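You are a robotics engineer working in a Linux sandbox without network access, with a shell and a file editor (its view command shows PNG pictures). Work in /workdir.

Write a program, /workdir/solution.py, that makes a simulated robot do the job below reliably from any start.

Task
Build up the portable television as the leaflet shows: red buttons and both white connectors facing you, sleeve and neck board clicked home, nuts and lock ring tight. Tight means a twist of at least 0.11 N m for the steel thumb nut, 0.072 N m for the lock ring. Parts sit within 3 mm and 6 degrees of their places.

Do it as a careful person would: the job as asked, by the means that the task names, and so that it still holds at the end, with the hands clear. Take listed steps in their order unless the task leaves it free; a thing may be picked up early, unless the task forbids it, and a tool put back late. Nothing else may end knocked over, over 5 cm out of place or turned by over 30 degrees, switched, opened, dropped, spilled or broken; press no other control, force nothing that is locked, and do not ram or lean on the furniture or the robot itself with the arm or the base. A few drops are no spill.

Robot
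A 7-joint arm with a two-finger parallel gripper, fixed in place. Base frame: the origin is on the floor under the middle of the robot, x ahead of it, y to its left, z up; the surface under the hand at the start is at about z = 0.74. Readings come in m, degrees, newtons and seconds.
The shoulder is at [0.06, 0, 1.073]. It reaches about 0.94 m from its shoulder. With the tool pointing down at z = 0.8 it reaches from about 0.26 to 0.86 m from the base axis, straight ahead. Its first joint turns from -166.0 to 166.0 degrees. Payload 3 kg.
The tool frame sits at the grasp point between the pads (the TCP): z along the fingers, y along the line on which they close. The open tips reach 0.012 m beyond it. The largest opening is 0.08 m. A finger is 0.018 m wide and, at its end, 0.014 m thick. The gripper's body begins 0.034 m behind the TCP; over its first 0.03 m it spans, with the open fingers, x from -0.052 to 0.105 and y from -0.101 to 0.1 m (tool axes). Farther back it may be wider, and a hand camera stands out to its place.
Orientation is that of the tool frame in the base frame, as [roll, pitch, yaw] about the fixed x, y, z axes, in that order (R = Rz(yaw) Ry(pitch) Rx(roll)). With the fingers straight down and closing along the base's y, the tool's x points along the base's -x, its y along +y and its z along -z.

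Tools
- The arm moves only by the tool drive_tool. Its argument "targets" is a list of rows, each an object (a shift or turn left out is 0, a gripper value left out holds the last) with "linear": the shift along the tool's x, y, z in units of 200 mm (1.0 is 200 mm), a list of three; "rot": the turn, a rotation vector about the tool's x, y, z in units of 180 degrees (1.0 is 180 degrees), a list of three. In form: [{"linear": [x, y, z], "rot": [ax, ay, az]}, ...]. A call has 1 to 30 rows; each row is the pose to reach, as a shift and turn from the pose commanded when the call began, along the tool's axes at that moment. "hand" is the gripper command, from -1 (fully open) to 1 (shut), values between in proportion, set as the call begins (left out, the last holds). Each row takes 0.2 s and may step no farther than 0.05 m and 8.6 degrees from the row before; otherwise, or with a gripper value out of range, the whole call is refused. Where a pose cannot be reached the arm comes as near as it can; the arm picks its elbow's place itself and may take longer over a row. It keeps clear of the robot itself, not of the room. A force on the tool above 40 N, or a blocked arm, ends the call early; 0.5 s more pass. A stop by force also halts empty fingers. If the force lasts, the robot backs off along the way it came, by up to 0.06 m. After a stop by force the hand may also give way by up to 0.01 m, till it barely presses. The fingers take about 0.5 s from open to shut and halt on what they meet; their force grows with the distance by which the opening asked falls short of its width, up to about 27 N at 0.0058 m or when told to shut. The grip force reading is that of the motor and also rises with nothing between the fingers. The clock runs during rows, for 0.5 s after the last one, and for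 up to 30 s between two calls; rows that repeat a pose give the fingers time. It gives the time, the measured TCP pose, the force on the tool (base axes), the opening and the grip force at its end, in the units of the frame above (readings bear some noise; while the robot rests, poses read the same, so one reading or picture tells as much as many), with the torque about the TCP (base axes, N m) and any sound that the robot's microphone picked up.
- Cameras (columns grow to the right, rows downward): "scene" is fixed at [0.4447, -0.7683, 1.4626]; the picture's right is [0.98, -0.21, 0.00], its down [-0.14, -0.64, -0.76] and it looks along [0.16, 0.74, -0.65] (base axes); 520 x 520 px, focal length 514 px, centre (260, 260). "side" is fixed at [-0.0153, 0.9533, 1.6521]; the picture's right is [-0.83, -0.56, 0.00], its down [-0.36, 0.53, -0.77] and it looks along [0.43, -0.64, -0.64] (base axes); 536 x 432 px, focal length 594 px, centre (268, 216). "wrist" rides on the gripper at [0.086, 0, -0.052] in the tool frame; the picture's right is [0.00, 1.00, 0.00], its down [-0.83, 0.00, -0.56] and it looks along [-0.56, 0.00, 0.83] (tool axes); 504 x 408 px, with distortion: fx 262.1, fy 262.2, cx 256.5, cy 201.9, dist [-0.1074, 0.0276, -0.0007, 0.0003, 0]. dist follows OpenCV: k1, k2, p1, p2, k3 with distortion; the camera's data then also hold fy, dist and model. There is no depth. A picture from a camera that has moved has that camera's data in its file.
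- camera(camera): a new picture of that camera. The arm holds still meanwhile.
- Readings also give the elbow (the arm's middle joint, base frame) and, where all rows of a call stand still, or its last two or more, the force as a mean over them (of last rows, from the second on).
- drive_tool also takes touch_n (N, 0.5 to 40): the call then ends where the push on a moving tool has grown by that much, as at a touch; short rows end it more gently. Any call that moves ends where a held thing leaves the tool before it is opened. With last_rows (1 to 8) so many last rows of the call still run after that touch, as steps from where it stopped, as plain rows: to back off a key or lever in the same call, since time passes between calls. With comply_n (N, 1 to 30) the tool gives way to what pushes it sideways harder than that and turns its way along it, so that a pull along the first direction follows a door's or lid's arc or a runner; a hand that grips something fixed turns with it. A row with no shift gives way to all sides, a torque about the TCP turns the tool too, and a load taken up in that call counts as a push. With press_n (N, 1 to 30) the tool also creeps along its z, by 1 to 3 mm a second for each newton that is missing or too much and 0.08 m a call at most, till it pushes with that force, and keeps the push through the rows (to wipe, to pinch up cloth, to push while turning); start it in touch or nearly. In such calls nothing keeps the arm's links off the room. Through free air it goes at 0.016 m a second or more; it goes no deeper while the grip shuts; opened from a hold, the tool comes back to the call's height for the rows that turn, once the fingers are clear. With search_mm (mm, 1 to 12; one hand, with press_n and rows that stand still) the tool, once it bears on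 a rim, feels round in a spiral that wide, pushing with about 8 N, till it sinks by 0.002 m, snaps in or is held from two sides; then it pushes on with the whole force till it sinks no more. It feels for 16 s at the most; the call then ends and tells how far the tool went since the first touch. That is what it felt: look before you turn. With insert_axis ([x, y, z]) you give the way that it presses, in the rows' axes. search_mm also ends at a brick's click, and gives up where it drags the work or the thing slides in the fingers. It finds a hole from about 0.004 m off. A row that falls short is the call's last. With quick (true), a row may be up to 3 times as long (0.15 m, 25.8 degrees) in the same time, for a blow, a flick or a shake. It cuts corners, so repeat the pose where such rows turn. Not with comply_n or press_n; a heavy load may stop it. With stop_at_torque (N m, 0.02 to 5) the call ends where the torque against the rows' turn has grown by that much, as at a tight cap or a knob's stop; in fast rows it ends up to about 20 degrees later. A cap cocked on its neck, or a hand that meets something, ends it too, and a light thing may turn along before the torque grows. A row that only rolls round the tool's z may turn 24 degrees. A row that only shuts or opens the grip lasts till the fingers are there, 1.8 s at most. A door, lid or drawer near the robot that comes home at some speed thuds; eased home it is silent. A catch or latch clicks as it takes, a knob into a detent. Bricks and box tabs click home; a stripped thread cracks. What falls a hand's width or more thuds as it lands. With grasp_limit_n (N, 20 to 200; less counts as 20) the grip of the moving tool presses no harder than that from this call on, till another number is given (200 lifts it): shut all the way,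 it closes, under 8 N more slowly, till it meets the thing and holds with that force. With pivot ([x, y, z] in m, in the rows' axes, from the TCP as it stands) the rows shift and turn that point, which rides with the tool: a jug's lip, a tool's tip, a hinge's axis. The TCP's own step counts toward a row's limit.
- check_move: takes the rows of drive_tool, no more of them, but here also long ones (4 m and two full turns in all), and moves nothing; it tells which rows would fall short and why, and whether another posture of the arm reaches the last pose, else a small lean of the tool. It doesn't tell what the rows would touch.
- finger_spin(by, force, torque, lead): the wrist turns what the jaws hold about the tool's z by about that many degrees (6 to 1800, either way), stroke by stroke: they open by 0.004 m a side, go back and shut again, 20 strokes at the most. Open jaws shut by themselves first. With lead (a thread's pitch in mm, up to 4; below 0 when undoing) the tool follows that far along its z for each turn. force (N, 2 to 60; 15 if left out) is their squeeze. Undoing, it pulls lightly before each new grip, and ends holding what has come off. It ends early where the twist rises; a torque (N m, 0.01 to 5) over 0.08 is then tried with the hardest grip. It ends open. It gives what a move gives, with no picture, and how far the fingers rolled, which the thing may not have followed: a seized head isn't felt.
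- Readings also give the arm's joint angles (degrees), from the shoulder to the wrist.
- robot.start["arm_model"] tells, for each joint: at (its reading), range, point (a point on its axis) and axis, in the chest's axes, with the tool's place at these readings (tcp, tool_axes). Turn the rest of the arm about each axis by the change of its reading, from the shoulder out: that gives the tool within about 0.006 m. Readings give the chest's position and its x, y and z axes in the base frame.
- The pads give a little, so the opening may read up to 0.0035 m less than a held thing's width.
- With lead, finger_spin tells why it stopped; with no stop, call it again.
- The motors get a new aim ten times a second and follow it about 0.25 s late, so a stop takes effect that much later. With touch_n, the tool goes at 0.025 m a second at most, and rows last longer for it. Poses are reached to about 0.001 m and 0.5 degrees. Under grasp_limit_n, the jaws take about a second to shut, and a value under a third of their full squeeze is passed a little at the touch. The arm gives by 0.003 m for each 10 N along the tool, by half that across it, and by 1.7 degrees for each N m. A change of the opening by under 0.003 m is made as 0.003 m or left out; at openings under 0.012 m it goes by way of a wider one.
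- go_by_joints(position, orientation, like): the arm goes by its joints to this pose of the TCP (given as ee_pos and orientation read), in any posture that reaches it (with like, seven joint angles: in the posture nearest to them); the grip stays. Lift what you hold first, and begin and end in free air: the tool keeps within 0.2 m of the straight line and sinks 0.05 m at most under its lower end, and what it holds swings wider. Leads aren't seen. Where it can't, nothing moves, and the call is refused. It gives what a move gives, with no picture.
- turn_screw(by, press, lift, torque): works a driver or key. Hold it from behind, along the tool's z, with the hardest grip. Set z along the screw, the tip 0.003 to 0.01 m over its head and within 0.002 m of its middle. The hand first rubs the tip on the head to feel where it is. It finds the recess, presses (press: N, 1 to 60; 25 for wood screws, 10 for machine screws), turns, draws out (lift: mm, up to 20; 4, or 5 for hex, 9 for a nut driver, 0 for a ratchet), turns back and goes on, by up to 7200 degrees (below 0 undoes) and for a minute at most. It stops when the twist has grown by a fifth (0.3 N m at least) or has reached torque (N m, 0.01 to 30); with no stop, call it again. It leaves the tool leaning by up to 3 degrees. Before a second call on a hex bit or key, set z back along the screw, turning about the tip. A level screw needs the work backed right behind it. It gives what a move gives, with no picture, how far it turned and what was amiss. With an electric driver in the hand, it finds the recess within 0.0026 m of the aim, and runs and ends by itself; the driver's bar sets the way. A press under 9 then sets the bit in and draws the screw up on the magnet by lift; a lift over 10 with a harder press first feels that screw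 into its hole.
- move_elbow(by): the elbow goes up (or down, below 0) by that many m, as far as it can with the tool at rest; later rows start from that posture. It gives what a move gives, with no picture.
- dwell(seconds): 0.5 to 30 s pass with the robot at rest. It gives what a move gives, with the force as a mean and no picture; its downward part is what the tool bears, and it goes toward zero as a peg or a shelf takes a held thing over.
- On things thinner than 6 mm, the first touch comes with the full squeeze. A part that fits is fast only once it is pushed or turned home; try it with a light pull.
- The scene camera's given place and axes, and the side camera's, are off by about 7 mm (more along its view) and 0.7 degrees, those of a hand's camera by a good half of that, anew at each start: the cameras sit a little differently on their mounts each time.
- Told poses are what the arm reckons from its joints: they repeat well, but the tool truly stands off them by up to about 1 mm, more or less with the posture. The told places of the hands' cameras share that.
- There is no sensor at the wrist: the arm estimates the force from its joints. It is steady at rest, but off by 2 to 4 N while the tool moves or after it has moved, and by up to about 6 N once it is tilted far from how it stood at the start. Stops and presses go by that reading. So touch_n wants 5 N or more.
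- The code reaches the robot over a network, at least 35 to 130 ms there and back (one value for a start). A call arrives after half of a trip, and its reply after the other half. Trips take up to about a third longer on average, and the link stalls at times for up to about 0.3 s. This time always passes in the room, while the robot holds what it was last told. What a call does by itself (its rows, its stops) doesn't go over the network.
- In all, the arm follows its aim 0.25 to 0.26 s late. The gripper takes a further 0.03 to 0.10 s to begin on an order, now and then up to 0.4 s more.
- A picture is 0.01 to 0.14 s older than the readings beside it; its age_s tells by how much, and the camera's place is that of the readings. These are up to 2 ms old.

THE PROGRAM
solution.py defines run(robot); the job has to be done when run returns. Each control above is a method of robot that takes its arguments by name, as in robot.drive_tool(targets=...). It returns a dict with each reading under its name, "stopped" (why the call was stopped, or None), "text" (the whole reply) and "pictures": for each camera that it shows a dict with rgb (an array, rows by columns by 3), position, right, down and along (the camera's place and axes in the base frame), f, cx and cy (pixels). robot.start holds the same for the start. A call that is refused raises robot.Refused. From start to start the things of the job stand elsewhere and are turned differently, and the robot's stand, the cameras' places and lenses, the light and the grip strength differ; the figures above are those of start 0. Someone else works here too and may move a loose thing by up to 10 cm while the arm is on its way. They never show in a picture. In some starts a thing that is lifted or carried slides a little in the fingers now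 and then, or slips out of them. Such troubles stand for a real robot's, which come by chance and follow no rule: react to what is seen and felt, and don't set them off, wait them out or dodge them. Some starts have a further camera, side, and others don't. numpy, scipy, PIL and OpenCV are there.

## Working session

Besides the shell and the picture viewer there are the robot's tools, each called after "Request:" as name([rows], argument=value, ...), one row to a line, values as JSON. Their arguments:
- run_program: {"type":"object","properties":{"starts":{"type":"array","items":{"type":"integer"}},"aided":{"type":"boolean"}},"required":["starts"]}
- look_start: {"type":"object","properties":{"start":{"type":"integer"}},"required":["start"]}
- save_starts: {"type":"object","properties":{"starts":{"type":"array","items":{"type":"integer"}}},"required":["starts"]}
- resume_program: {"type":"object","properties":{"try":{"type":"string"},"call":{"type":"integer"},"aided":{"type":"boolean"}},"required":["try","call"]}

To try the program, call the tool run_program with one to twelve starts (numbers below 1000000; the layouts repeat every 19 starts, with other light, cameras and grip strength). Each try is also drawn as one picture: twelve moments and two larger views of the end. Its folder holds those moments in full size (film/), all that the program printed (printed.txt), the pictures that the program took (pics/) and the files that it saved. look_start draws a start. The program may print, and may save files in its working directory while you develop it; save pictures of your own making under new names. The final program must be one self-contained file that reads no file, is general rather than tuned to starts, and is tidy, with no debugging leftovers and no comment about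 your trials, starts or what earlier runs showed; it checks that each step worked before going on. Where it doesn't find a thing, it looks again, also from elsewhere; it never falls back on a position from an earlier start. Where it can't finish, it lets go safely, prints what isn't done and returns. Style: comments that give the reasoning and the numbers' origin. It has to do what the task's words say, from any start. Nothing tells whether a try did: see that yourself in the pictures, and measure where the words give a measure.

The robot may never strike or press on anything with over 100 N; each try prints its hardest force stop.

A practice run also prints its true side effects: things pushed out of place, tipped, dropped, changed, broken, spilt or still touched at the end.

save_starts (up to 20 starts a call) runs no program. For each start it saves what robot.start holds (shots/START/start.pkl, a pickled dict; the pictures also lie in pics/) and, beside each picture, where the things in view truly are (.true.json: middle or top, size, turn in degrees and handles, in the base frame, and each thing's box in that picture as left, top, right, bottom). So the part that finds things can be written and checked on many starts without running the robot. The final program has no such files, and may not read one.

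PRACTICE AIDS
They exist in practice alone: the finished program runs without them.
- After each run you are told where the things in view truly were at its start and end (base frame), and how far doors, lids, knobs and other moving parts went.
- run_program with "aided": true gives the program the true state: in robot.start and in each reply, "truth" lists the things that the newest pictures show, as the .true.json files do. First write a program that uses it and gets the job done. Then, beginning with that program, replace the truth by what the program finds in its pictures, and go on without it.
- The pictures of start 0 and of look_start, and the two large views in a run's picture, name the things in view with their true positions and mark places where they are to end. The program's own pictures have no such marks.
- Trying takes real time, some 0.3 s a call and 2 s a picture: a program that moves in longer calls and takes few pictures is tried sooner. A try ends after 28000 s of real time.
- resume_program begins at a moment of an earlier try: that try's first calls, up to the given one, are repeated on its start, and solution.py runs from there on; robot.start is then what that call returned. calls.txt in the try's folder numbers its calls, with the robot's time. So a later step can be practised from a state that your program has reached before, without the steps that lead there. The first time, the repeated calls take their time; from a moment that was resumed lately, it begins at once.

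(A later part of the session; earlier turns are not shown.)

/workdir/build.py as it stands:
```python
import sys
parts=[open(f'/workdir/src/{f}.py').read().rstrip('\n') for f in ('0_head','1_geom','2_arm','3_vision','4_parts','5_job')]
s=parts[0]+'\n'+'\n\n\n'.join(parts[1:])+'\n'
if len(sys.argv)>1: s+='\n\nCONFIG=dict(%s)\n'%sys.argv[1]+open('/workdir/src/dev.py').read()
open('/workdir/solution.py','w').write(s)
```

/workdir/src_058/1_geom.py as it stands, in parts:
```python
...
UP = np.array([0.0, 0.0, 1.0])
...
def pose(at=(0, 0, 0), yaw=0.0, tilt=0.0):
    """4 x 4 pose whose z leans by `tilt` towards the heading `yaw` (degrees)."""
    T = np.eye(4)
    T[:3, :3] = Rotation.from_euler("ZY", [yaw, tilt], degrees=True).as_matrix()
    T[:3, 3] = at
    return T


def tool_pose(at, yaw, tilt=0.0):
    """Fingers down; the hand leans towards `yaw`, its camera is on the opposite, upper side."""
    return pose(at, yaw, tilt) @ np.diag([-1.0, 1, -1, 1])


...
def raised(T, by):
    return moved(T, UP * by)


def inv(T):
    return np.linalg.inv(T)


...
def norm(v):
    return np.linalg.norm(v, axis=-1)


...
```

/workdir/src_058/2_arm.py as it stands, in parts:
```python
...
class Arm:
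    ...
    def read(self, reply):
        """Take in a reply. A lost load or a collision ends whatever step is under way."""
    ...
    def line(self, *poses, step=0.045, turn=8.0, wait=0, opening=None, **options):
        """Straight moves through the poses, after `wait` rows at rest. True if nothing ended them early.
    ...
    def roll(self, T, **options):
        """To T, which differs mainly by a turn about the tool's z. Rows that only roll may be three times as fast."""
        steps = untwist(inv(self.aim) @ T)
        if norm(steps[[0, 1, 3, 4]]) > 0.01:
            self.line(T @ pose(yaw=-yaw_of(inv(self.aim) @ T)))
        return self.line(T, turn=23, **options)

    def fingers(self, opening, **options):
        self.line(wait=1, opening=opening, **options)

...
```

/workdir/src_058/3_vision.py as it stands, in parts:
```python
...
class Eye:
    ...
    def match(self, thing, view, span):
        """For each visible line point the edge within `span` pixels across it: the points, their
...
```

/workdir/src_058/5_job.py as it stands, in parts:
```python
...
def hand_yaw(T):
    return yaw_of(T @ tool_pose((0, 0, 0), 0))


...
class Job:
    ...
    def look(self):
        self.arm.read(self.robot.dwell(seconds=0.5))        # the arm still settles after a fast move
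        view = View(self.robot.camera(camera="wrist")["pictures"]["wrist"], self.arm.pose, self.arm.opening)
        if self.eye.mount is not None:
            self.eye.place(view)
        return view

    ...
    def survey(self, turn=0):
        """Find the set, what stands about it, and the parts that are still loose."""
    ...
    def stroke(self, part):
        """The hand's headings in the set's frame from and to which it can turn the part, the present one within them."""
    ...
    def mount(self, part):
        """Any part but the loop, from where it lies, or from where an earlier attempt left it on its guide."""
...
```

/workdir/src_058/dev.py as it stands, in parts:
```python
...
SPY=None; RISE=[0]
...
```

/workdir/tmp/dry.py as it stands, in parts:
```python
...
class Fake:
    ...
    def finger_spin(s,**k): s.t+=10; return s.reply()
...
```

Request:
run_program(starts=[499985,499986,499987,499990,499992,499995,499996,499998,499999,500000,500002,500003])

```text
start 499985: the program ran to its end; ended at 1080 s after 708 calls; force stops 0; side effects: none; picture: runs/058_start499985/film.png
truly, at the start (base frame, m): oval speaker middle [0.758, 0.3, 0.754], turned -81.0 degrees; button board middle [0.711, -0.22, 0.768], turned -90.0 degrees; degaussing loop middle [0.551, 0.369, 0.744], turned 49.0 degrees; deflection yoke middle [0.737, 0.441, 0.766], turned 73.0 degrees; yoke clamp middle [0.773, -0.203, 0.745], turned -97.0 degrees; purity ring middle [0.635, -0.26, 0.761], turned -90.0 degrees; purity ring middle [0.555, -0.19, 0.761], turned -90.0 degrees; four-pole ring middle [0.555, -0.33, 0.761], turned -90.0 degrees; four-pole ring middle [0.635, -0.19, 0.761], turned -90.0 degrees; six-pole ring middle [0.555, -0.26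, 0.761], turned -90.0 degrees; six-pole ring middle [0.635, -0.33, 0.761], turned -90.0 degrees; steel thumb nut middle [0.757, 0.031, 0.748], turned 20.0 degrees; steel thumb nut middle [0.754, 0.179, 0.748], turned 60.0 degrees; magnet sleeve middle [0.764, -0.267, 0.755], turned 172.0 degrees; lock ring middle [0.559, -0.402, 0.745], turned -115.0 degrees; neck board middle [0.868, 0.206, 0.751], turned -75.0 degrees
truly, at the end (base frame, m): oval speaker middle [0.625, -0.074, 0.766], turned -90.0 degrees; button board middle [0.529, 0.071, 0.764], turned -90.0 degrees; degaussing loop middle [0.623, 0.07, 0.784], turned -90.0 degrees; deflection yoke middle [0.625, 0.071, 0.888], turned -90.0 degrees; yoke clamp middle [0.624, 0.066, 0.907], turned -90.0 degrees; purity ring middle [0.625, 0.07, 0.92], turned -90.0 degrees; purity ring middle [0.625, 0.07, 0.922], turned -90.0 degrees; four-pole ring middle [0.625, 0.07, 0.928], turned -90.0 degrees; four-pole ring middle [0.625, 0.07, 0.925], turned -90.0 degrees; six-pole ring middle [0.625, 0.07, 0.933], turned -90.0 degrees; six-pole ring middle [0.625, 0.07, 0.931], turned -90.0 degrees; steel thumb nut middle [0.574, -0.075, 0.762], turned 85.0 degrees; steel thumb nut middle [0.674, -0.075, 0.762], turned 160.0 degrees; magnet sleeve middle [0.625, 0.07, 0.929], turned -98.0 degrees; lock ring middle [0.625, 0.07, 0.94], turned -69.0 degrees; neck board middle [0.625, 0.07, 0.973], turned -90.0 degrees
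end 1080 s, 69 pictures

start 499986: the program ran to its end; ended at 1098 s after 744 calls; force stops 0; side effects: none; picture: runs/058_start499986/film.png
truly, at the start (base frame, m): oval speaker middle [0.622, 0.203, 0.754], turned -97.0 degrees; button board middle [0.711, -0.27, 0.768], turned -90.0 degrees; degaussing loop middle [0.704, 0.383, 0.744], turned 26.0 degrees; deflection yoke middle [0.909, 0.214, 0.766], turned 61.0 degrees; yoke clamp middle [0.779, -0.422, 0.745], turned 89.0 degrees; purity ring middle [0.636, -0.311, 0.761], turned -90.0 degrees; purity ring middle [0.555, -0.24, 0.761], turned -90.0 degrees; four-pole ring middle [0.555, -0.38, 0.761], turned -90.0 degrees; four-pole ring middle [0.635, -0.24, 0.761], turned -90.0 degrees; six-pole ring middle [0.555, -0.31, 0.761], turned -90.0 degrees; six-pole ring middle [0.635, -0.38, 0.761], turned -90.0 degrees; steel thumb nut middle [0.842, 0.038, 0.748], turned 18.0 degrees; steel thumb nut middle [0.798, -0.081, 0.748], turned -121.0 degrees; magnet sleeve middle [0.774, -0.166, 0.755], turned -46.0 degrees; lock ring middle [0.421, -0.447, 0.745], turned -99.0 degrees; neck board middle [0.79, 0.154, 0.751], turned 25.0 degrees
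truly, at the end (base frame, m): oval speaker middle [0.626, -0.126, 0.766], turned -90.0 degrees; button board middle [0.529, 0.019, 0.764], turned -90.0 degrees; degaussing loop middle [0.624, 0.019, 0.784], turned -90.0 degrees; deflection yoke middle [0.626, 0.019, 0.888], turned -90.0 degrees; yoke clamp middle [0.626, 0.015, 0.907], turned -91.0 degrees; purity ring middle [0.625, 0.02, 0.92], turned -90.0 degrees; purity ring middle [0.625, 0.02, 0.922], turned -90.0 degrees; four-pole ring middle [0.626, 0.02, 0.925], turned -89.0 degrees; four-pole ring middle [0.626, 0.02, 0.928], turned -89.0 degrees; six-pole ring middle [0.626, 0.02, 0.933], turned -91.0 degrees; six-pole ring middle [0.626, 0.02, 0.931], turned -89.0 degrees; steel thumb nut middle [0.576, -0.125, 0.762], turned 28.0 degrees; steel thumb nut middle [0.676, -0.125, 0.762], turned -34.0 degrees; magnet sleeve middle [0.625, 0.02, 0.929], turned 48.0 degrees; lock ring middle [0.625, 0.02, 0.94], turned 6.0 degrees; neck board middle [0.625, 0.02, 0.973], turned -90.0 degrees
sleeve: it is not where it was
end 1098 s, 82 pictures

start 499987: the program ran to its end; ended at 1186 s after 757 calls; force stops 0; side effects: none; picture: runs/058_start499987/film.png
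truly, at the start (base frame, m): oval speaker middle [0.934, 0.036, 0.754], turned -17.0 degrees; button board middle [0.711, -0.37, 0.768], turned -90.0 degrees; degaussing loop middle [0.533, 0.208, 0.744], turned -56.0 degrees; deflection yoke middle [0.76, 0.194, 0.766], turned 46.0 degrees; yoke clamp middle [0.786, -0.418, 0.745], turned 41.0 degrees; purity ring middle [0.635, -0.41, 0.761], turned -90.0 degrees; purity ring middle [0.555, -0.34, 0.761], turned -90.0 degrees; four-pole ring middle [0.555, -0.48, 0.761], turned -90.0 degrees; four-pole ring middle [0.635, -0.34, 0.761], turned -90.0 degrees; six-pole ring middle [0.555, -0.41, 0.761], turned -90.0 degrees; six-pole ring middle [0.635, -0.48, 0.761], turned -90.0 degrees; steel thumb nut middle [0.745, 0.112, 0.748], turned -80.0 degrees; steel thumb nut middle [0.785, -0.218, 0.748], turned 165.0 degrees; magnet sleeve middle [0.465, -0.341, 0.755], turned -4.0 degrees; lock ring middle [0.674, -0.54, 0.745], turned 105.0 degrees; neck board middle [0.816, -0.023, 0.751], turned 44.0 degrees
truly, at the end (base frame, m): oval speaker middle [0.626, -0.225, 0.766], turned -89.0 degrees; button board middle [0.529, -0.08, 0.764], turned -90.0 degrees; degaussing loop middle [0.624, -0.08, 0.784], turned -90.0 degrees; deflection yoke middle [0.626, -0.08, 0.888], turned -89.0 degrees; yoke clamp middle [0.626, -0.084, 0.907], turned -90.0 degrees; purity ring middle [0.626, -0.08, 0.92], turned -90.0 degrees; purity ring middle [0.626, -0.08, 0.922], turned -90.0 degrees; four-pole ring middle [0.626, -0.08, 0.925], turned -90.0 degrees; four-pole ring middle [0.626, -0.08, 0.928], turned -90.0 degrees; six-pole ring middle [0.626, -0.08, 0.933], turned -90.0 degrees; six-pole ring middle [0.626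, -0.08, 0.931], turned -90.0 degrees; steel thumb nut middle [0.576, -0.225, 0.762], turned -53.0 degrees; steel thumb nut middle [0.676, -0.225, 0.762], turned -112.0 degrees; magnet sleeve middle [0.626, -0.08, 0.929], turned 103.0 degrees; lock ring middle [0.626, -0.08, 0.94], turned 61.0 degrees; neck board middle [0.626, -0.08, 0.973], turned -90.0 degrees
clamp: it is not where it was
end 1186 s, 83 pictures

start 499990: the program ran to its end; ended at 1137 s after 742 calls; force stops 0; side effects: none; picture: runs/058_start499990/film.png
truly, at the start (base frame, m): oval speaker middle [0.388, 0.101, 0.754], turned 7.0 degrees; button board middle [0.711, -0.27, 0.768], turned -90.0 degrees; degaussing loop middle [0.482, 0.328, 0.744], turned 97.0 degrees; deflection yoke middle [0.787, 0.274, 0.766], turned 161.0 degrees; yoke clamp middle [0.769, -0.193, 0.745], turned -110.0 degrees; purity ring middle [0.635, -0.31, 0.761], turned -90.0 degrees; purity ring middle [0.555, -0.24, 0.761], turned -90.0 degrees; four-pole ring middle [0.555, -0.38, 0.761], turned -90.0 degrees; four-pole ring middle [0.635, -0.24, 0.761], turned -90.0 degrees; six-pole ring middle [0.555, -0.31, 0.761], turned -90.0 degrees; six-pole ring middle [0.635, -0.38, 0.761], turned -90.0 degrees; steel thumb nut middle [0.781, 0.057, 0.748], turned -54.0 degrees; steel thumb nut middle [0.86, 0.1, 0.748], turned -60.0 degrees; magnet sleeve middle [0.762, -0.302, 0.755], turned 56.0 degrees; lock ring middle [0.746, -0.446, 0.745], turned -48.0 degrees; neck board middle [0.819, 0.174, 0.751], turned -32.0 degrees
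truly, at the end (base frame, m): oval speaker middle [0.625, -0.126, 0.766], turned 90.0 degrees; button board middle [0.529, 0.019, 0.764], turned -90.0 degrees; degaussing loop middle [0.624, 0.019, 0.784], turned 90.0 degrees; deflection yoke middle [0.625, 0.019, 0.888], turned -91.0 degrees; yoke clamp middle [0.624, 0.015, 0.907], turned -91.0 degrees; purity ring middle [0.625, 0.019, 0.92], turned -90.0 degrees; purity ring middle [0.625, 0.019, 0.922], turned -91.0 degrees; four-pole ring middle [0.625, 0.019, 0.928], turned -90.0 degrees; four-pole ring middle [0.625, 0.019, 0.925], turned -90.0 degrees; six-pole ring middle [0.625, 0.019, 0.933], turned -90.0 degrees; six-pole ring middle [0.625, 0.019, 0.931], turned -90.0 degrees; steel thumb nut middle [0.674, -0.126, 0.762], turned 72.0 degrees; steel thumb nut middle [0.574, -0.126, 0.762], turned 141.0 degrees; magnet sleeve middle [0.625, 0.019, 0.929], turned 161.0 degrees; lock ring middle [0.625, 0.019, 0.94], turned -150.0 degrees; neck board middle [0.625, 0.019, 0.973], turned -90.0 degrees
neck board: it has slid in the fingers
end 1137 s, 83 pictures

start 499992: the program ran to its end; ended at 1124 s after 737 calls; force stops 0; side effects: none; picture: runs/058_start499992/film.png
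truly, at the start (base frame, m): oval speaker middle [0.764, 0.184, 0.754], turned -84.0 degrees; button board middle [0.711, -0.27, 0.768], turned -90.0 degrees; degaussing loop middle [0.548, 0.351, 0.744], turned 70.0 degrees; deflection yoke middle [0.799, 0.334, 0.766], turned -66.0 degrees; yoke clamp middle [0.709, -0.449, 0.745], turned 168.0 degrees; purity ring middle [0.635, -0.31, 0.761], turned -90.0 degrees; purity ring middle [0.555, -0.24, 0.761], turned -90.0 degrees; four-pole ring middle [0.555, -0.38, 0.761], turned -90.0 degrees; four-pole ring middle [0.635, -0.24, 0.761], turned -90.0 degrees; six-pole ring middle [0.555, -0.31, 0.761], turned -90.0 degrees; six-pole ring middle [0.635, -0.38, 0.761], turned -90.0 degrees; steel thumb nut middle [0.479, -0.222, 0.748], turned -128.0 degrees; steel thumb nut middle [0.418, -0.013, 0.748], turned 149.0 degrees; magnet sleeve middle [0.765, -0.319, 0.755], turned 20.0 degrees; lock ring middle [0.356, -0.273, 0.745], turned 162.0 degrees; neck board middle [0.885, 0.165, 0.751], turned -60.0 degrees
truly, at the end (base frame, m): oval speaker middle [0.626, -0.126, 0.766], turned -90.0 degrees; button board middle [0.529, 0.02, 0.764], turned -90.0 degrees; degaussing loop middle [0.624, 0.019, 0.784], turned -90.0 degrees; deflection yoke middle [0.626, 0.019, 0.888], turned -89.0 degrees; yoke clamp middle [0.626, 0.016, 0.907], turned -91.0 degrees; purity ring middle [0.625, 0.019, 0.92], turned -89.0 degrees; purity ring middle [0.625, 0.019, 0.922], turned -88.0 degrees; four-pole ring middle [0.626, 0.019, 0.925], turned -89.0 degrees; four-pole ring middle [0.626, 0.019, 0.928], turned -89.0 degrees; six-pole ring middle [0.625, 0.019, 0.933], turned -89.0 degrees; six-pole ring middle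 [0.626, 0.019, 0.931], turned -89.0 degrees; steel thumb nut middle [0.576, -0.126, 0.762], turned -46.0 degrees; steel thumb nut middle [0.676, -0.126, 0.762], turned -156.0 degrees; magnet sleeve middle [0.625, 0.019, 0.929], turned 126.0 degrees; lock ring middle [0.625, 0.019, 0.94], turned -89.0 degrees; neck board middle [0.625, 0.019, 0.973], turned -90.0 degrees
yoke: it is not where it was
end 1124 s, 82 pictures

start 499995: the program ran to its end; ended at 1031 s after 677 calls; force stops 0; side effects: none; picture: runs/058_start499995/film.png
truly, at the start (base frame, m): oval speaker middle [0.715, 0.2, 0.754], turned 64.0 degrees; button board middle [0.711, -0.37, 0.768], turned -90.0 degrees; degaussing loop middle [0.493, 0.205, 0.744], turned 48.0 degrees; deflection yoke middle [0.894, 0.205, 0.766], turned -105.0 degrees; yoke clamp middle [0.777, -0.322, 0.745], turned -65.0 degrees; purity ring middle [0.635, -0.41, 0.761], turned -90.0 degrees; purity ring middle [0.555, -0.34, 0.761], turned -90.0 degrees; four-pole ring middle [0.555, -0.48, 0.761], turned -90.0 degrees; four-pole ring middle [0.635, -0.34, 0.761], turned -90.0 degrees; six-pole ring middle [0.555, -0.41, 0.761], turned -90.0 degrees; six-pole ring middle [0.635, -0.48, 0.761], turned -90.0 degrees; steel thumb nut middle [0.493, -0.372, 0.748], turned -171.0 degrees; steel thumb nut middle [0.787, -0.032, 0.748], turned 44.0 degrees; magnet sleeve middle [0.763, -0.42, 0.755], turned 57.0 degrees; lock ring middle [0.56, -0.546, 0.745], turned 105.0 degrees; neck board middle [0.82, 0.085, 0.751], turned -72.0 degrees
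truly, at the end (base frame, m): oval speaker middle [0.625, -0.225, 0.766], turned 90.0 degrees; button board middle [0.529, -0.08, 0.764], turned -90.0 degrees; degaussing loop middle [0.625, -0.081, 0.784], turned -90.0 degrees; deflection yoke middle [0.626, -0.08, 0.888], turned -90.0 degrees; yoke clamp middle [0.625, -0.084, 0.907], turned -90.0 degrees; purity ring middle [0.625, -0.081, 0.92], turned -92.0 degrees; purity ring middle [0.625, -0.081, 0.922], turned -92.0 degrees; four-pole ring middle [0.625, -0.08, 0.925], turned -92.0 degrees; four-pole ring middle [0.625, -0.08, 0.928], turned -92.0 degrees; six-pole ring middle [0.625, -0.08, 0.933], turned -89.0 degrees; six-pole ring middle [0.625, -0.08, 0.931], turned -89.0 degrees; steel thumb nut middle [0.675, -0.225, 0.762], turned -74.0 degrees; steel thumb nut middle [0.575, -0.225, 0.762], turned 174.0 degrees; magnet sleeve middle [0.625, -0.08, 0.929], turned -62.0 degrees; lock ring middle [0.625, -0.08, 0.94], turned 135.0 degrees; neck board middle [0.625, -0.08, 0.973], turned -90.0 degrees
end 1030 s, 67 pictures

start 499996: the program ran to its end; ended at 1002 s after 675 calls; force stops 0; side effects: none; picture: runs/058_start499996/film.png
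truly, at the start (base frame, m): oval speaker middle [0.723, 0.157, 0.754], turned -171.0 degrees; button board middle [0.711, -0.37, 0.768], turned -90.0 degrees; degaussing loop middle [0.54, 0.203, 0.744], turned 99.0 degrees; deflection yoke middle [0.711, 0.295, 0.766], turned 142.0 degrees; yoke clamp middle [0.772, -0.142, 0.745], turned 47.0 degrees; purity ring middle [0.635, -0.41, 0.761], turned -90.0 degrees; purity ring middle [0.555, -0.34, 0.761], turned -90.0 degrees; four-pole ring middle [0.555, -0.48, 0.761], turned -90.0 degrees; four-pole ring middle [0.635, -0.34, 0.761], turned -90.0 degrees; six-pole ring middle [0.555, -0.41, 0.761], turned -90.0 degrees; six-pole ring middle [0.635, -0.48, 0.761], turned -90.0 degrees; steel thumb nut middle [0.637, -0.297, 0.748], turned 34.0 degrees; steel thumb nut middle [0.77, -0.213, 0.748], turned -143.0 degrees; magnet sleeve middle [0.626, -0.538, 0.755], turned 9.0 degrees; lock ring middle [0.763, -0.395, 0.745], turned -57.0 degrees; neck board middle [0.79, -0.002, 0.751], turned -43.0 degrees
truly, at the end (base frame, m): oval speaker middle [0.625, -0.224, 0.766], turned -90.0 degrees; button board middle [0.529, -0.079, 0.764], turned -90.0 degrees; degaussing loop middle [0.624, -0.08, 0.784], turned 90.0 degrees; deflection yoke middle [0.624, -0.079, 0.888], turned -89.0 degrees; yoke clamp middle [0.625, -0.083, 0.907], turned -90.0 degrees; purity ring middle [0.624, -0.079, 0.92], turned -91.0 degrees; purity ring middle [0.624, -0.079, 0.922], turned -91.0 degrees; four-pole ring middle [0.624, -0.079, 0.925], turned -91.0 degrees; four-pole ring middle [0.624, -0.079, 0.928], turned -91.0 degrees; six-pole ring middle [0.624, -0.079, 0.933], turned -91.0 degrees; six-pole ring middle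 [0.624, -0.079, 0.931], turned -91.0 degrees; steel thumb nut middle [0.675, -0.224, 0.762], turned 41.0 degrees; steel thumb nut middle [0.575, -0.224, 0.762], turned -72.0 degrees; magnet sleeve middle [0.625, -0.079, 0.929], turned 53.0 degrees; lock ring middle [0.625, -0.079, 0.94], turned -177.0 degrees; neck board middle [0.625, -0.079, 0.973], turned -90.0 degrees
end 1002 s, 67 pictures

start 499998: the program ran to its end; ended at 1017 s after 685 calls; force stops 0; side effects: none; picture: runs/058_start499998/film.png
truly, at the start (base frame, m): oval speaker middle [0.751, 0.256, 0.754], turned 86.0 degrees; button board middle [0.711, -0.27, 0.768], turned -90.0 degrees; degaussing loop middle [0.515, 0.309, 0.744], turned 104.0 degrees; deflection yoke middle [0.753, 0.406, 0.766], turned -61.0 degrees; yoke clamp middle [0.36, -0.25, 0.745], turned -103.0 degrees; purity ring middle [0.635, -0.31, 0.761], turned -90.0 degrees; purity ring middle [0.555, -0.24, 0.761], turned -90.0 degrees; four-pole ring middle [0.555, -0.38, 0.761], turned -90.0 degrees; four-pole ring middle [0.635, -0.24, 0.761], turned -90.0 degrees; six-pole ring middle [0.555, -0.31, 0.761], turned -90.0 degrees; six-pole ring middle [0.635, -0.38, 0.761], turned -90.0 degrees; steel thumb nut middle [0.443, 0.021, 0.748], turned -56.0 degrees; steel thumb nut middle [0.755, -0.141, 0.748], turned 69.0 degrees; magnet sleeve middle [0.815, -0.441, 0.755], turned 159.0 degrees; lock ring middle [0.434, -0.399, 0.745], turned 92.0 degrees; neck board middle [0.907, 0.126, 0.751], turned 142.0 degrees
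truly, at the end (base frame, m): oval speaker middle [0.624, -0.125, 0.766], turned 90.0 degrees; button board middle [0.528, 0.02, 0.764], turned -90.0 degrees; degaussing loop middle [0.623, 0.019, 0.784], turned 90.0 degrees; deflection yoke middle [0.625, 0.02, 0.888], turned -91.0 degrees; yoke clamp middle [0.625, 0.016, 0.907], turned -89.0 degrees; purity ring middle [0.624, 0.019, 0.92], turned -91.0 degrees; purity ring middle [0.624, 0.019, 0.922], turned -91.0 degrees; four-pole ring middle [0.624, 0.019, 0.928], turned -91.0 degrees; four-pole ring middle [0.624, 0.019, 0.925], turned -91.0 degrees; six-pole ring middle [0.624, 0.019, 0.933], turned -91.0 degrees; six-pole ring middle [0.624, 0.019, 0.931], turned -91.0 degrees; steel thumb nut middle [0.674, -0.125, 0.762], turned -12.0 degrees; steel thumb nut middle [0.574, -0.125, 0.762], turned 151.0 degrees; magnet sleeve middle [0.624, 0.02, 0.929], turned 114.0 degrees; lock ring middle [0.624, 0.02, 0.94], turned -162.0 degrees; neck board middle [0.624, 0.02, 0.973], turned -90.0 degrees
end 1016 s, 69 pictures

start 499999: the program ran to its end; ended at 1031 s after 675 calls; force stops 0; side effects: none; picture: runs/058_start499999/film.png
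truly, at the start (base frame, m): oval speaker middle [0.867, 0.172, 0.754], turned 139.0 degrees; button board middle [0.711, -0.27, 0.768], turned -90.0 degrees; degaussing loop middle [0.518, 0.357, 0.744], turned 99.0 degrees; deflection yoke middle [0.758, 0.382, 0.766], turned -84.0 degrees; yoke clamp middle [0.368, -0.349, 0.745], turned -103.0 degrees; purity ring middle [0.635, -0.31, 0.761], turned -90.0 degrees; purity ring middle [0.555, -0.24, 0.761], turned -90.0 degrees; four-pole ring middle [0.555, -0.38, 0.761], turned -90.0 degrees; four-pole ring middle [0.635, -0.24, 0.761], turned -90.0 degrees; six-pole ring middle [0.555, -0.31, 0.761], turned -90.0 degrees; six-pole ring middle [0.635, -0.38, 0.761], turned -90.0 degrees; steel thumb nut middle [0.44, -0.053, 0.748], turned 154.0 degrees; steel thumb nut middle [0.789, -0.359, 0.748], turned 140.0 degrees; magnet sleeve middle [0.79, -0.304, 0.755], turned -111.0 degrees; lock ring middle [0.672, -0.452, 0.745], turned -58.0 degrees; neck board middle [0.803, 0.053, 0.751], turned -137.0 degrees
truly, at the end (base frame, m): oval speaker middle [0.625, -0.125, 0.766], turned -90.0 degrees; button board middle [0.528, 0.02, 0.764], turned -90.0 degrees; degaussing loop middle [0.625, 0.019, 0.784], turned 90.0 degrees; deflection yoke middle [0.625, 0.02, 0.888], turned -90.0 degrees; yoke clamp middle [0.625, 0.016, 0.907], turned -92.0 degrees; purity ring middle [0.624, 0.02, 0.92], turned -90.0 degrees; purity ring middle [0.624, 0.02, 0.922], turned -90.0 degrees; four-pole ring middle [0.625, 0.02, 0.928], turned -90.0 degrees; four-pole ring middle [0.625, 0.02, 0.925], turned -90.0 degrees; six-pole ring middle [0.625, 0.02, 0.933], turned -90.0 degrees; six-pole ring middle [0.625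, 0.02, 0.931], turned -90.0 degrees; steel thumb nut middle [0.674, -0.125, 0.762], turned -151.0 degrees; steel thumb nut middle [0.574, -0.125, 0.762], turned -34.0 degrees; magnet sleeve middle [0.625, 0.02, 0.929], turned -21.0 degrees; lock ring middle [0.625, 0.02, 0.94], turned -11.0 degrees; neck board middle [0.625, 0.02, 0.973], turned -90.0 degrees
end 1031 s, 67 pictures

start 500000: the program ran to its end; ended at 1040 s after 696 calls; force stops 0; side effects: none; picture: runs/058_start500000/film.png
truly, at the start (base frame, m): oval speaker middle [0.879, 0.045, 0.754], turned 13.0 degrees; button board middle [0.711, -0.37, 0.768], turned -90.0 degrees; degaussing loop middle [0.436, 0.155, 0.744], turned -166.0 degrees; deflection yoke middle [0.828, 0.193, 0.766], turned -102.0 degrees; yoke clamp middle [0.44, -0.424, 0.745], turned 118.0 degrees; purity ring middle [0.634, -0.409, 0.761], turned -82.0 degrees; purity ring middle [0.555, -0.34, 0.761], turned -90.0 degrees; four-pole ring middle [0.555, -0.48, 0.761], turned -90.0 degrees; four-pole ring middle [0.635, -0.34, 0.761], turned -90.0 degrees; six-pole ring middle [0.555, -0.41, 0.761], turned -90.0 degrees; six-pole ring middle [0.635, -0.48, 0.761], turned -90.0 degrees; steel thumb nut middle [0.8, -0.149, 0.748], turned 41.0 degrees; steel thumb nut middle [0.481, -0.263, 0.748], turned 126.0 degrees; magnet sleeve middle [0.794, -0.249, 0.755], turned -18.0 degrees; lock ring middle [0.699, -0.547, 0.745], turned 149.0 degrees; neck board middle [0.771, -0.089, 0.751], turned 163.0 degrees
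truly, at the end (base frame, m): oval speaker middle [0.625, -0.225, 0.766], turned 90.0 degrees; button board middle [0.529, -0.08, 0.764], turned -90.0 degrees; degaussing loop middle [0.625, -0.08, 0.784], turned 90.0 degrees; deflection yoke middle [0.625, -0.08, 0.888], turned -91.0 degrees; yoke clamp middle [0.625, -0.085, 0.907], turned -90.0 degrees; purity ring middle [0.625, -0.08, 0.92], turned -90.0 degrees; purity ring middle [0.625, -0.08, 0.922], turned -90.0 degrees; four-pole ring middle [0.625, -0.08, 0.925], turned -90.0 degrees; four-pole ring middle [0.625, -0.08, 0.928], turned -90.0 degrees; six-pole ring middle [0.625, -0.08, 0.933], turned -90.0 degrees; six-pole ring middle [0.625, -0.08, 0.931], turned -90.0 degrees; steel thumb nut middle [0.675, -0.225, 0.762], turned 152.0 degrees; steel thumb nut middle [0.575, -0.225, 0.762], turned -152.0 degrees; magnet sleeve middle [0.625, -0.08, 0.929], turned 86.0 degrees; lock ring middle [0.625, -0.08, 0.94], turned 134.0 degrees; neck board middle [0.625, -0.08, 0.973], turned -90.0 degrees
end 1040 s, 69 pictures

start 500002: the program ran to its end; ended at 1163 s after 758 calls; force stops 0; side effects: none; picture: runs/058_start500002/film.png
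truly, at the start (base frame, m): oval speaker middle [0.842, 0.145, 0.754], turned -78.0 degrees; button board middle [0.711, -0.27, 0.768], turned -90.0 degrees; degaussing loop middle [0.474, 0.28, 0.744], turned -51.0 degrees; deflection yoke middle [0.836, 0.374, 0.766], turned -2.0 degrees; yoke clamp middle [0.844, 0.056, 0.745], turned -89.0 degrees; purity ring middle [0.634, -0.309, 0.761], turned -95.0 degrees; purity ring middle [0.555, -0.24, 0.761], turned -90.0 degrees; four-pole ring middle [0.555, -0.38, 0.761], turned -90.0 degrees; four-pole ring middle [0.635, -0.24, 0.761], turned -90.0 degrees; six-pole ring middle [0.555, -0.31, 0.761], turned -90.0 degrees; six-pole ring middle [0.635, -0.38, 0.761], turned -90.0 degrees; steel thumb nut middle [0.752, -0.029, 0.748], turned 116.0 degrees; steel thumb nut middle [0.594, -0.197, 0.748], turned 108.0 degrees; magnet sleeve middle [0.785, -0.362, 0.755], turned 24.0 degrees; lock ring middle [0.772, -0.454, 0.745], turned -113.0 degrees; neck board middle [0.728, 0.238, 0.751], turned 1.0 degrees
truly, at the end (base frame, m): oval speaker middle [0.625, -0.125, 0.766], turned -90.0 degrees; button board middle [0.529, 0.02, 0.764], turned -90.0 degrees; degaussing loop middle [0.624, 0.02, 0.784], turned -90.0 degrees; deflection yoke middle [0.626, 0.02, 0.888], turned -90.0 degrees; yoke clamp middle [0.626, 0.016, 0.907], turned -90.0 degrees; purity ring middle [0.625, 0.02, 0.92], turned -89.0 degrees; purity ring middle [0.625, 0.02, 0.922], turned -89.0 degrees; four-pole ring middle [0.625, 0.02, 0.928], turned -89.0 degrees; four-pole ring middle [0.625, 0.02, 0.925], turned -89.0 degrees; six-pole ring middle [0.625, 0.02, 0.933], turned -89.0 degrees; six-pole ring middle [0.625, 0.02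, 0.931], turned -89.0 degrees; steel thumb nut middle [0.575, -0.125, 0.762], turned -175.0 degrees; steel thumb nut middle [0.675, -0.125, 0.762], turned 116.0 degrees; magnet sleeve middle [0.625, 0.02, 0.929], turned -96.0 degrees; lock ring middle [0.625, 0.02, 0.94], turned -172.0 degrees; neck board middle [0.625, 0.02, 0.973], turned -90.0 degrees
yoke: it slipped from the fingers
end 1163 s, 84 pictures

start 500003: the program ran to its end; ended at 1185 s after 750 calls; force stops 0; side effects: none; picture: runs/058_start500003/film.png
truly, at the start (base frame, m): oval speaker middle [0.782, 0.156, 0.754], turned -169.0 degrees; button board middle [0.711, -0.27, 0.768], turned -90.0 degrees; degaussing loop middle [0.513, 0.346, 0.744], turned 73.0 degrees; deflection yoke middle [0.837, 0.285, 0.766], turned -11.0 degrees; yoke clamp middle [0.389, -0.046, 0.745], turned 10.0 degrees; purity ring middle [0.635, -0.31, 0.761], turned -90.0 degrees; purity ring middle [0.555, -0.24, 0.761], turned -90.0 degrees; four-pole ring middle [0.554, -0.379, 0.761], turned -92.0 degrees; four-pole ring middle [0.635, -0.24, 0.761], turned -90.0 degrees; six-pole ring middle [0.555, -0.31, 0.761], turned -90.0 degrees; six-pole ring middle [0.635, -0.38, 0.761], turned -90.0 degrees; steel thumb nut middle [0.685, 0.168, 0.748], turned 1.0 degrees; steel thumb nut middle [0.789, -0.301, 0.748], turned -29.0 degrees; magnet sleeve middle [0.492, -0.453, 0.755], turned 53.0 degrees; lock ring middle [0.787, -0.399, 0.745], turned 128.0 degrees; neck board middle [0.777, -0.018, 0.751], turned -54.0 degrees
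truly, at the end (base frame, m): oval speaker middle [0.625, -0.125, 0.766], turned -90.0 degrees; button board middle [0.529, 0.02, 0.764], turned -90.0 degrees; degaussing loop middle [0.625, 0.02, 0.784], turned -90.0 degrees; deflection yoke middle [0.626, 0.02, 0.888], turned -90.0 degrees; yoke clamp middle [0.625, 0.016, 0.907], turned -90.0 degrees; purity ring middle [0.626, 0.02, 0.92], turned -90.0 degrees; purity ring middle [0.626, 0.02, 0.922], turned -90.0 degrees; four-pole ring middle [0.626, 0.02, 0.928], turned -90.0 degrees; four-pole ring middle [0.626, 0.02, 0.925], turned -90.0 degrees; six-pole ring middle [0.626, 0.02, 0.933], turned -90.0 degrees; six-pole ring middle [0.626, 0.02, 0.931], turned -90.0 degrees; steel thumb nut middle [0.675, -0.125, 0.762], turned 172.0 degrees; steel thumb nut middle [0.575, -0.125, 0.762], turned 61.0 degrees; magnet sleeve middle [0.625, 0.02, 0.929], turned 164.0 degrees; lock ring middle [0.625, 0.02, 0.94], turned 40.0 degrees; neck board middle [0.625, 0.02, 0.973], turned -90.0 degrees
neck board: it slipped from the fingers
end 1185 s, 83 pictures
```

```bash
cd /workdir; python3 an.py 058 | cut -c1-150; python3 - <<'E'
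import glob
for d in sorted(glob.glob('/workdir/runs/058_*')):
    calls=[l.split() for l in open(d+'/calls.txt') if l[0].isdigit()]
    out=[];last=0
    for i,c in enumerate(calls):
        if c[3]=='finger_spin':
            if i-last>3: out.append('|')
            out.append('%.0f'%(float(c[1])-float(calls[i-1][1]))); last=i
    sp=[l.split('spin ')[1].strip() for l in open(d+'/log.txt') if ' spin ' in l and abs(float(l.split()[-1]))>3]
    print(d[-6:],*out,sp)
E
```

```text
== 058_start499985
== 058_start499986
  456 p41 sleeve track sleeve 0.05 [-0.9 1.9 0 0 0 0]
  456 p41 sleeve !! mount it is not where it was
  735 p81 neck b catches 5 < lower w 50.8 F [0.6 1.5 1.3] yaw -90 tilt 0 foot [-0.6 0.1 223.7]
== 058_start499987
  413 p37 clamp track clamp 0.04 [1. 0.1 0 0 0 0.1]
  413 p37 clamp track clamp 0.04 [0.2 -0.2 0 0 0 0.5]
  413 p37 clamp !! mount it is not where it was
  526 p57 sleeve catches 4 < lower w 27.6 F [1.3 -0.3 0.5] yaw 120 tilt 0 foot [-0.5 -0.3 174.9]
  747 p82 neck b catches 3 < lower w 51.0 F [0.7 -0.1 -0.8] yaw 180 tilt 0 foot [0 -0.4 224.6]
== 058_start499990
  667 p66 neck b !! mount it has slid in the fingers
== 058_start499992
  363 p33 yoke track yoke 0.06 [-3.5 -1.2 0 0 0 1.]
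  363 p33 yoke track yoke 0.05 [1.2 0.1 0 0 0 0.1]
  363 p33 yoke !! mount it is not where it was
  663 p77 lock r catches 3 < lower w 38.0 F [2.9 -2.5 0.4] yaw 31 tilt 0 foot [0.1 0.5 199.7]
== 058_start499995
== 058_start499996
== 058_start499998
== 058_start499999
== 058_start500000
== 058_start500002
  396 p35 yoke * go_by_joints ['stopped: the held thing left the tool'] [516.2 296.3 899.] [1.8 -4.4 -0.2]
  396 p35 yoke !! mount it slipped from the fingers
== 058_start500003
  394 p36 yoke fit yoke 1 0.55 [0.8 -0.1 0.1 -0.5 0 3.9]
  665 p65 neck b * ['r1: the held thing left the tool'] [777.1 -18.7 803.8] [0.4 -0.5 0.6]
  665 p65 neck b !! put_down it slipped from the fingers
  665 p65 neck b !! mount it slipped from the fingers
499985 | 7 17 11 | 7 13 | 7 14 []
499986 | 7 12 | 7 11 | 7 13 []
499987 | 7 15 | 6 12 | 7 13 ['blue ring -14']
499990 | 7 12 | 7 12 | 7 13 ['brown ring -10', 'white ring 14']
499992 | 7 12 | 7 12 | 7 14 ['blue ring -24', 'blue ring 24']
499995 | 7 12 | 7 11 | 7 13 []
499996 | 7 12 | 13 | 7 14 []
499998 | 13 | 7 11 | 7 14 []
499999 | 7 11 | 7 12 | 7 13 []
500000 | 7 12 | 14 | 7 14 []
500002 | 13 | 13 | 7 14 ['clamp -10', 'brown ring -12', 'blue ring -14', 'white ring -12']
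500003 | 7 13 | 7 12 | 7 14 []
```

```bash
cd /workdir && grep "blue ring\|square\|< lower" runs/058_start499992/log.txt | grep -v find | sed 's/  */ /g' | sed -n '/mount blue/,$p' | head -24 | cut -c1-120; grep -A12 "mount neck" runs/058_start499990/log.txt | grep -v find | sed 's/  */ /g' | cut -c1-130 | head -30
```

```text
[541 p63 844s] > mount blue ring
[546 p64 850s] track blue ring 0.70 [ 0.3 0.6 0. 0. 0. -0. ] 
[546 p64 850s] track blue ring 0.70 [0. 0. 0. 0. 0. 0.] 
[555 p65 862s] track blue ring 0.38 [ 0.8 -0. -0.3 -0. -0. 0. ] 
[555 p65 862s] spin blue ring -24 
[557 p65 869s] < lower w 38.0 F [ 0.5 -2. 0.4] yaw 24 tilt 0 foot [ 0.2 -0. 192.8]
[561 p66 872s] fit blue ring 1 0.49 [-0.2 0.2 0.1 0.1 -0. 1.3] 
[561 p66 872s] spin blue ring -0 
[561 p66 872s] > mount blue ring
[566 p67 877s] track blue ring 0.70 [0.3 0.8 0. 0. 0. 0.3] 
[566 p67 877s] track blue ring 0.70 [ 0. 0. 0. 0. 0. -0.] 
[575 p68 888s] track blue ring 0.39 [ 0.5 -0.1 0.1 0. 0. 0. ] 
[575 p68 888s] spin blue ring 24 
[577 p68 895s] < lower w 38.0 F [ 0.8 -1.7 0.5] yaw -24 tilt 0 foot [ 0.3 0.4 192.2]
[581 p69 898s] fit blue ring 1 0.51 [0.4 0.2 0.1 0. 0.3 0.4] 
[581 p69 898s] spin blue ring 0 
[597 p71 921s] < lower w 40.8 F [ 0.1 -2. 2.6] yaw -0 tilt 0 foot [ 0.3 -0. 193.1]
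[620 p74 949s] < lower w 40.8 F [ 0. -1.5 1.3] yaw -0 tilt 0 foot [ -0.7 -0. 196.1]
[624 p75 952s] > square_up white ring 0
[663 p77 1002s] < lower w 38.0 F [ 2.9 -2.5 0.4] yaw 31 tilt 0 foot [ 0.1 0.5 199.7]
[728 p81 1115s] < lower w 50.8 F [ 0. -1.5 1.7] yaw -90 tilt 0 foot [ -0.1 0.1 224. ]
[653 p64 1010s] > mount neck board
[658 p65 1017s] track neck board 0.65 [0.6 0.4 0. 0. 0. 0.1] 
[658 p65 1017s] track neck board 0.65 [ 0. 0. 0. 0. 0. -0.] 
[661 p65 1022s] < grip w 50.8 F [0.2 1.2 0.6] yaw 58 tilt 0 foot [193.8 155.3 0. ]
[667 p66 1028s] fit television 1 0.47 [-0.4 -0.1 0. 0. 0. 0. ] 
[667 p66 1028s] track neck board 0.47 [ 0.4 -0.1 3.1 -0. 0. -0.5] 
[667 p66 1028s] !! mount it has slid in the fingers
[667 p66 1028s] > let_go
[667 p66 1028s] > put_down neck board
[671 p66 1038s] * drive_tool ['stopped in row 16: touch'] [400.4 0.6 758.5] [-0.4 2. 1.9]
[674 p66 1041s] > survey 25
[704 p76 1079s] fit television 10 0.39 [ 0.5 6.4 0. 0. 0. -0.2] 
[704 p76 1079s] fit television 10 0.40 [-0.3 -0.4 0. 0. 0. -0. ] 
--
[717 p80 1096s] > mount neck board
[722 p81 1113s] track neck board 0.76 [0.2 0.4 0. 0. 0. 0.3] 
[722 p81 1113s] track neck board 0.76 [0. 0. 0. 0. 0. 0.] 
[725 p81 1118s] < grip w 50.8 F [0.4 1.4 0.4] yaw 44 tilt 0 foot [-224.9 -17.5 0. ]
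[731 p82 1125s] fit television 1 0.47 [-0. 0.1 0. 0. 0. 0. ] 
[731 p82 1125s] track neck board 0.66 [-0.3 -0.3 0.1 0. -0. -0.1] 
[733 p82 1128s] * drive_tool ['stopped in row 7: touch'] [623.7 18.8 978.4] [1.1 1.7 0.5]
[733 p82 1128s] < lower w 50.8 F [1.1 1.7 0.5] yaw -1 tilt 0 foot [ 0.2 0.2 223.6]
[738 p82 1133s] * drive_tool ['heard: snap'] [624.1 19.2 976.9] [-1.2 2.3 16.8]
[738 p82 1133s] < click w 50.8 F [-1.2 2.3 16.8] yaw -1 tilt 0 foot [ 0.7 0.6 222.1]
[742 p83 1137s] fit television 1 0.47 [0.1 0.1 0. 0. 0. 0. ] 
[742 p83 1137s] fit neck board 1 0.67 [ 0.1 0.3 0.1 0.2 0.2 -0.1] 
```

```bash
cd /workdir && python3 - <<'E'
import glob,re,os,collections
seen=set(); n=0; C=collections.Counter(); M=collections.Counter()
for d in sorted(glob.glob('/workdir/runs/0[3-9]*')):
    if not os.path.exists(d+'/log.txt'): continue
    cur=None; tg=0; s=d.split('start')[-1]; k=0
    for l in open(d+'/log.txt'):
        m=re.search(r'> mount ?(.*)',l)
        if m: cur=m[1].strip()
        t=re.match(r'\[(\d+) p\d+ (\d+)s\]',l)
        if '< grip' in l: tg=int(t[2]); k+=1
        if 'left the tool' in l and (s,cur) not in seen:
            seen.add((s,cur)); C[cur]+=1; print(d[-15:],cur,'grip#',k,'dt',int(t[2])-tg,re.findall(r'\[ ?\d+\.[^\]]*\]',l)[0])
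        if '!! mount it is not where it was' in l and (s,cur,1) not in seen: seen.add((s,cur,1)); M[cur]+=1
print(C,M)
E
grep -h "slipped" runs/047_*/printed.txt
```

```text
ns/037_start954 None grip# 1 dt 162 [ 573.2 -125.9  770. ]
s/039_start1901 speaker grip# 2 dt 7 [622.2 203.8 956.8]
051_start200002 neck board grip# 19 dt 5 [864.9  94.9 821.1]
051_start200006 degaussing loop grip# 6 dt 3 [391.3 256.1 763.7]
051_start200013 speaker grip# 2 dt 2 [757.3 299.6 807.5]
051_start200013 thumb nut grip# 5 dt 10 [400.2  40.6 771.4]
051_start200013 yoke grip# 9 dt 4 [491.4 431.3 842.8]
053_start299993 clamp grip# 10 dt 1 [ 400.2 -199.3  767.5]
053_start299997 speaker grip# 3 dt 4 [400.2 -39.9 936.5]
053_start300000 degaussing loop grip# 6 dt 5 [184.  409.9 763.8]
053_start300000 clamp grip# 10 dt 2 [ 615.4 -549.9  797.6]
056_start399995 yoke grip# 8 dt 2 [430.4 280.7 838.2]
056_start399999 clamp grip# 8 dt 8 [ 400.3 -159.8  797.5]
058_start500002 yoke grip# 9 dt 4 [516.2 296.3 899. ]
058_start500003 neck board grip# 19 dt 6 [777.1 -18.7 803.8]
Counter({'speaker': 3, 'yoke': 3, 'clamp': 3, 'neck board': 2, 'degaussing loop': 2, None: 1, 'thumb nut': 1}) Counter({'speaker': 7, 'yoke': 4, 'sleeve': 4, 'clamp': 4, 'neck board': 2, 'degaussing loop': 1, 'button board': 1})
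yoke: it slipped from the fingers
thumb nut: it slipped from the fingers
speaker: it slipped from the fingers
thumb nut: it slipped from the fingers
clamp: it slipped from the fingers
```

```bash
cd /workdir && cat > tmp/x.py <<'E'
def main(job):
    job.survey(); arm=job.arm
    for p in job.parts[1:4]:
        job.mount(p)
        if not p.thread: continue
        def nut():
            arm.line(raised(arm.aim,0.0)) ; job.look()
            t=min([t for t in SPY.truth if 'nut' in t['name']],key=lambda t:norm(np.array(t['centre'][:2])-p.pose[:2,3]))
            return t['yaw'],t['foot_top_z'][0]
        T=job.set.pose@p.seat@tool_pose(UP*p.thread.grip,hand_yaw(inv(job.set.pose)@arm.aim))
        arm.line(T); first,_,last=job.stroke(p); out=[nut()]
        for by,tq in ((30,.11),(30,.13),(30,.16),(30,.2),(-30,.11),(-30,.15)):
            arm.roll(job.set.pose@p.seat@tool_pose(UP*p.thread.grip,(first+last)/2))
            r=job.robot.finger_spin(by=by,force=30,torque=tq); arm.read(r); arm.aim=arm.pose
            if by<0: arm.fingers(0.024)
            out.append((by,tq,'rose' in r['text'],nut()[0]))
        print(out); arm.line(raised(arm.aim,0.05))
E
python3 build.py "exp='/workdir/tmp/x.py'"
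```

```text
(no output)
```

Request:
run_program(starts=[28,21], aided=true)

```text
start 28: the program ran to its end; ended at 619 s after 373 calls; force stops 0; side effects: none; picture: runs/059_start28/film.png
truly, at the start (base frame, m): oval speaker middle [0.939, 0.078, 0.754], turned 168.0 degrees; button board middle [0.711, -0.37, 0.768], turned -90.0 degrees; degaussing loop middle [0.577, 0.163, 0.744], turned 79.0 degrees; deflection yoke middle [0.748, 0.255, 0.766], turned -90.0 degrees; yoke clamp middle [0.615, -0.545, 0.745], turned 90.0 degrees; purity ring middle [0.635, -0.41, 0.761], turned -90.0 degrees; purity ring middle [0.555, -0.34, 0.761], turned -90.0 degrees; four-pole ring middle [0.555, -0.48, 0.761], turned -90.0 degrees; four-pole ring middle [0.635, -0.34, 0.761], turned -90.0 degrees; six-pole ring middle [0.555, -0.41, 0.761], turned -90.0 degrees; six-pole ring middle [0.635, -0.48, 0.761], turned -90.0 degrees; steel thumb nut middle [0.766, -0.29, 0.748], turned -111.0 degrees; steel thumb nut middle [0.769, -0.356, 0.748], turned -6.0 degrees; magnet sleeve middle [0.792, -0.429, 0.755], turned -93.0 degrees; lock ring middle [0.752, -0.543, 0.745], turned -83.0 degrees; neck board middle [0.834, 0.032, 0.751], turned 139.0 degrees
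truly, at the end (base frame, m): oval speaker middle [0.626, -0.225, 0.766], turned 90.0 degrees; button board middle [0.711, -0.37, 0.768], turned -90.0 degrees; degaussing loop middle [0.577, 0.163, 0.744], turned 79.0 degrees; deflection yoke middle [0.748, 0.255, 0.766], turned -90.0 degrees; yoke clamp middle [0.615, -0.545, 0.745], turned 90.0 degrees; purity ring middle [0.635, -0.41, 0.761], turned -90.0 degrees; purity ring middle [0.555, -0.34, 0.761], turned -90.0 degrees; four-pole ring middle [0.555, -0.48, 0.761], turned -90.0 degrees; four-pole ring middle [0.635, -0.34, 0.761], turned -90.0 degrees; six-pole ring middle [0.555, -0.41, 0.761], turned -90.0 degrees; six-pole ring middle [0.635, -0.48, 0.761], turned -90.0 degrees; steel thumb nut middle [0.675, -0.225, 0.762], turned -47.0 degrees; steel thumb nut middle [0.575, -0.225, 0.762], turned 64.0 degrees; magnet sleeve middle [0.792, -0.429, 0.755], turned -93.0 degrees; lock ring middle [0.752, -0.543, 0.745], turned -83.0 degrees; neck board middle [0.834, 0.032, 0.751], turned 139.0 degrees
[(64.0, 0.754), (30, 0.11, True, 64.0), (30, 0.13, True, 63.0), (30, 0.16, True, 61.0), (30, 0.2, True, 59.0), (-30, 0.11, True, 59.0), (-30, 0.15, True, 64.0)]
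[(-40.0, 0.754), (30, 0.11, True, -39.0), (30, 0.13, True, -41.0), (30, 0.16, True, -44.0), (30, 0.2, True, -48.0), (-30, 0.11, True, -47.0), (-30, 0.15, True, -47.0)]
end 619 s, 38 pictures

start 21: the program ran to its end; ended at 649 s after 371 calls; force stops 0; side effects: none; picture: runs/059_start21/film.png
truly, at the start (base frame, m): oval speaker middle [0.934, 0.037, 0.754], turned -17.0 degrees; button board middle [0.711, -0.37, 0.768], turned -90.0 degrees; degaussing loop middle [0.533, 0.208, 0.744], turned -56.0 degrees; deflection yoke middle [0.76, 0.195, 0.766], turned 46.0 degrees; yoke clamp middle [0.786, -0.418, 0.745], turned 41.0 degrees; purity ring middle [0.635, -0.41, 0.761], turned -90.0 degrees; purity ring middle [0.555, -0.34, 0.761], turned -90.0 degrees; four-pole ring middle [0.555, -0.48, 0.761], turned -90.0 degrees; four-pole ring middle [0.635, -0.34, 0.761], turned -90.0 degrees; six-pole ring middle [0.555, -0.41, 0.761], turned -90.0 degrees; six-pole ring middle [0.635, -0.48, 0.761], turned -90.0 degrees; steel thumb nut middle [0.745, 0.112, 0.748], turned -80.0 degrees; steel thumb nut middle [0.785, -0.218, 0.748], turned 165.0 degrees; magnet sleeve middle [0.465, -0.341, 0.755], turned -4.0 degrees; lock ring middle [0.675, -0.539, 0.745], turned 105.0 degrees; neck board middle [0.816, -0.023, 0.751], turned 44.0 degrees
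truly, at the end (base frame, m): oval speaker middle [0.625, -0.225, 0.766], turned -90.0 degrees; button board middle [0.711, -0.37, 0.768], turned -90.0 degrees; degaussing loop middle [0.533, 0.208, 0.744], turned -56.0 degrees; deflection yoke middle [0.76, 0.195, 0.766], turned 46.0 degrees; yoke clamp middle [0.786, -0.418, 0.745], turned 41.0 degrees; purity ring middle [0.635, -0.41, 0.761], turned -90.0 degrees; purity ring middle [0.555, -0.34, 0.761], turned -90.0 degrees; four-pole ring middle [0.555, -0.48, 0.761], turned -90.0 degrees; four-pole ring middle [0.635, -0.34, 0.761], turned -90.0 degrees; six-pole ring middle [0.555, -0.41, 0.761], turned -90.0 degrees; six-pole ring middle [0.635, -0.48, 0.761], turned -90.0 degrees; steel thumb nut middle [0.575, -0.225, 0.762], turned -41.0 degrees; steel thumb nut middle [0.675, -0.225, 0.762], turned -95.0 degrees; magnet sleeve middle [0.465, -0.341, 0.755], turned -4.0 degrees; lock ring middle [0.675, -0.539, 0.745], turned 105.0 degrees; neck board middle [0.816, -0.023, 0.751], turned 44.0 degrees
[(-41.0, 0.754), (30, 0.11, True, -40.0), (30, 0.13, True, -42.0), (30, 0.16, True, -44.0), (30, 0.2, True, -48.0), (-30, 0.11, True, -47.0), (-30, 0.15, True, -41.0)]
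[(-105.0, 0.754), (30, 0.11, True, -109.0), (30, 0.13, True, -109.0), (30, 0.16, True, -112.0), (30, 0.2, True, -114.0), (-30, 0.11, True, -106.0), (-30, 0.15, True, -95.0)]
end 649 s, 38 pictures
```

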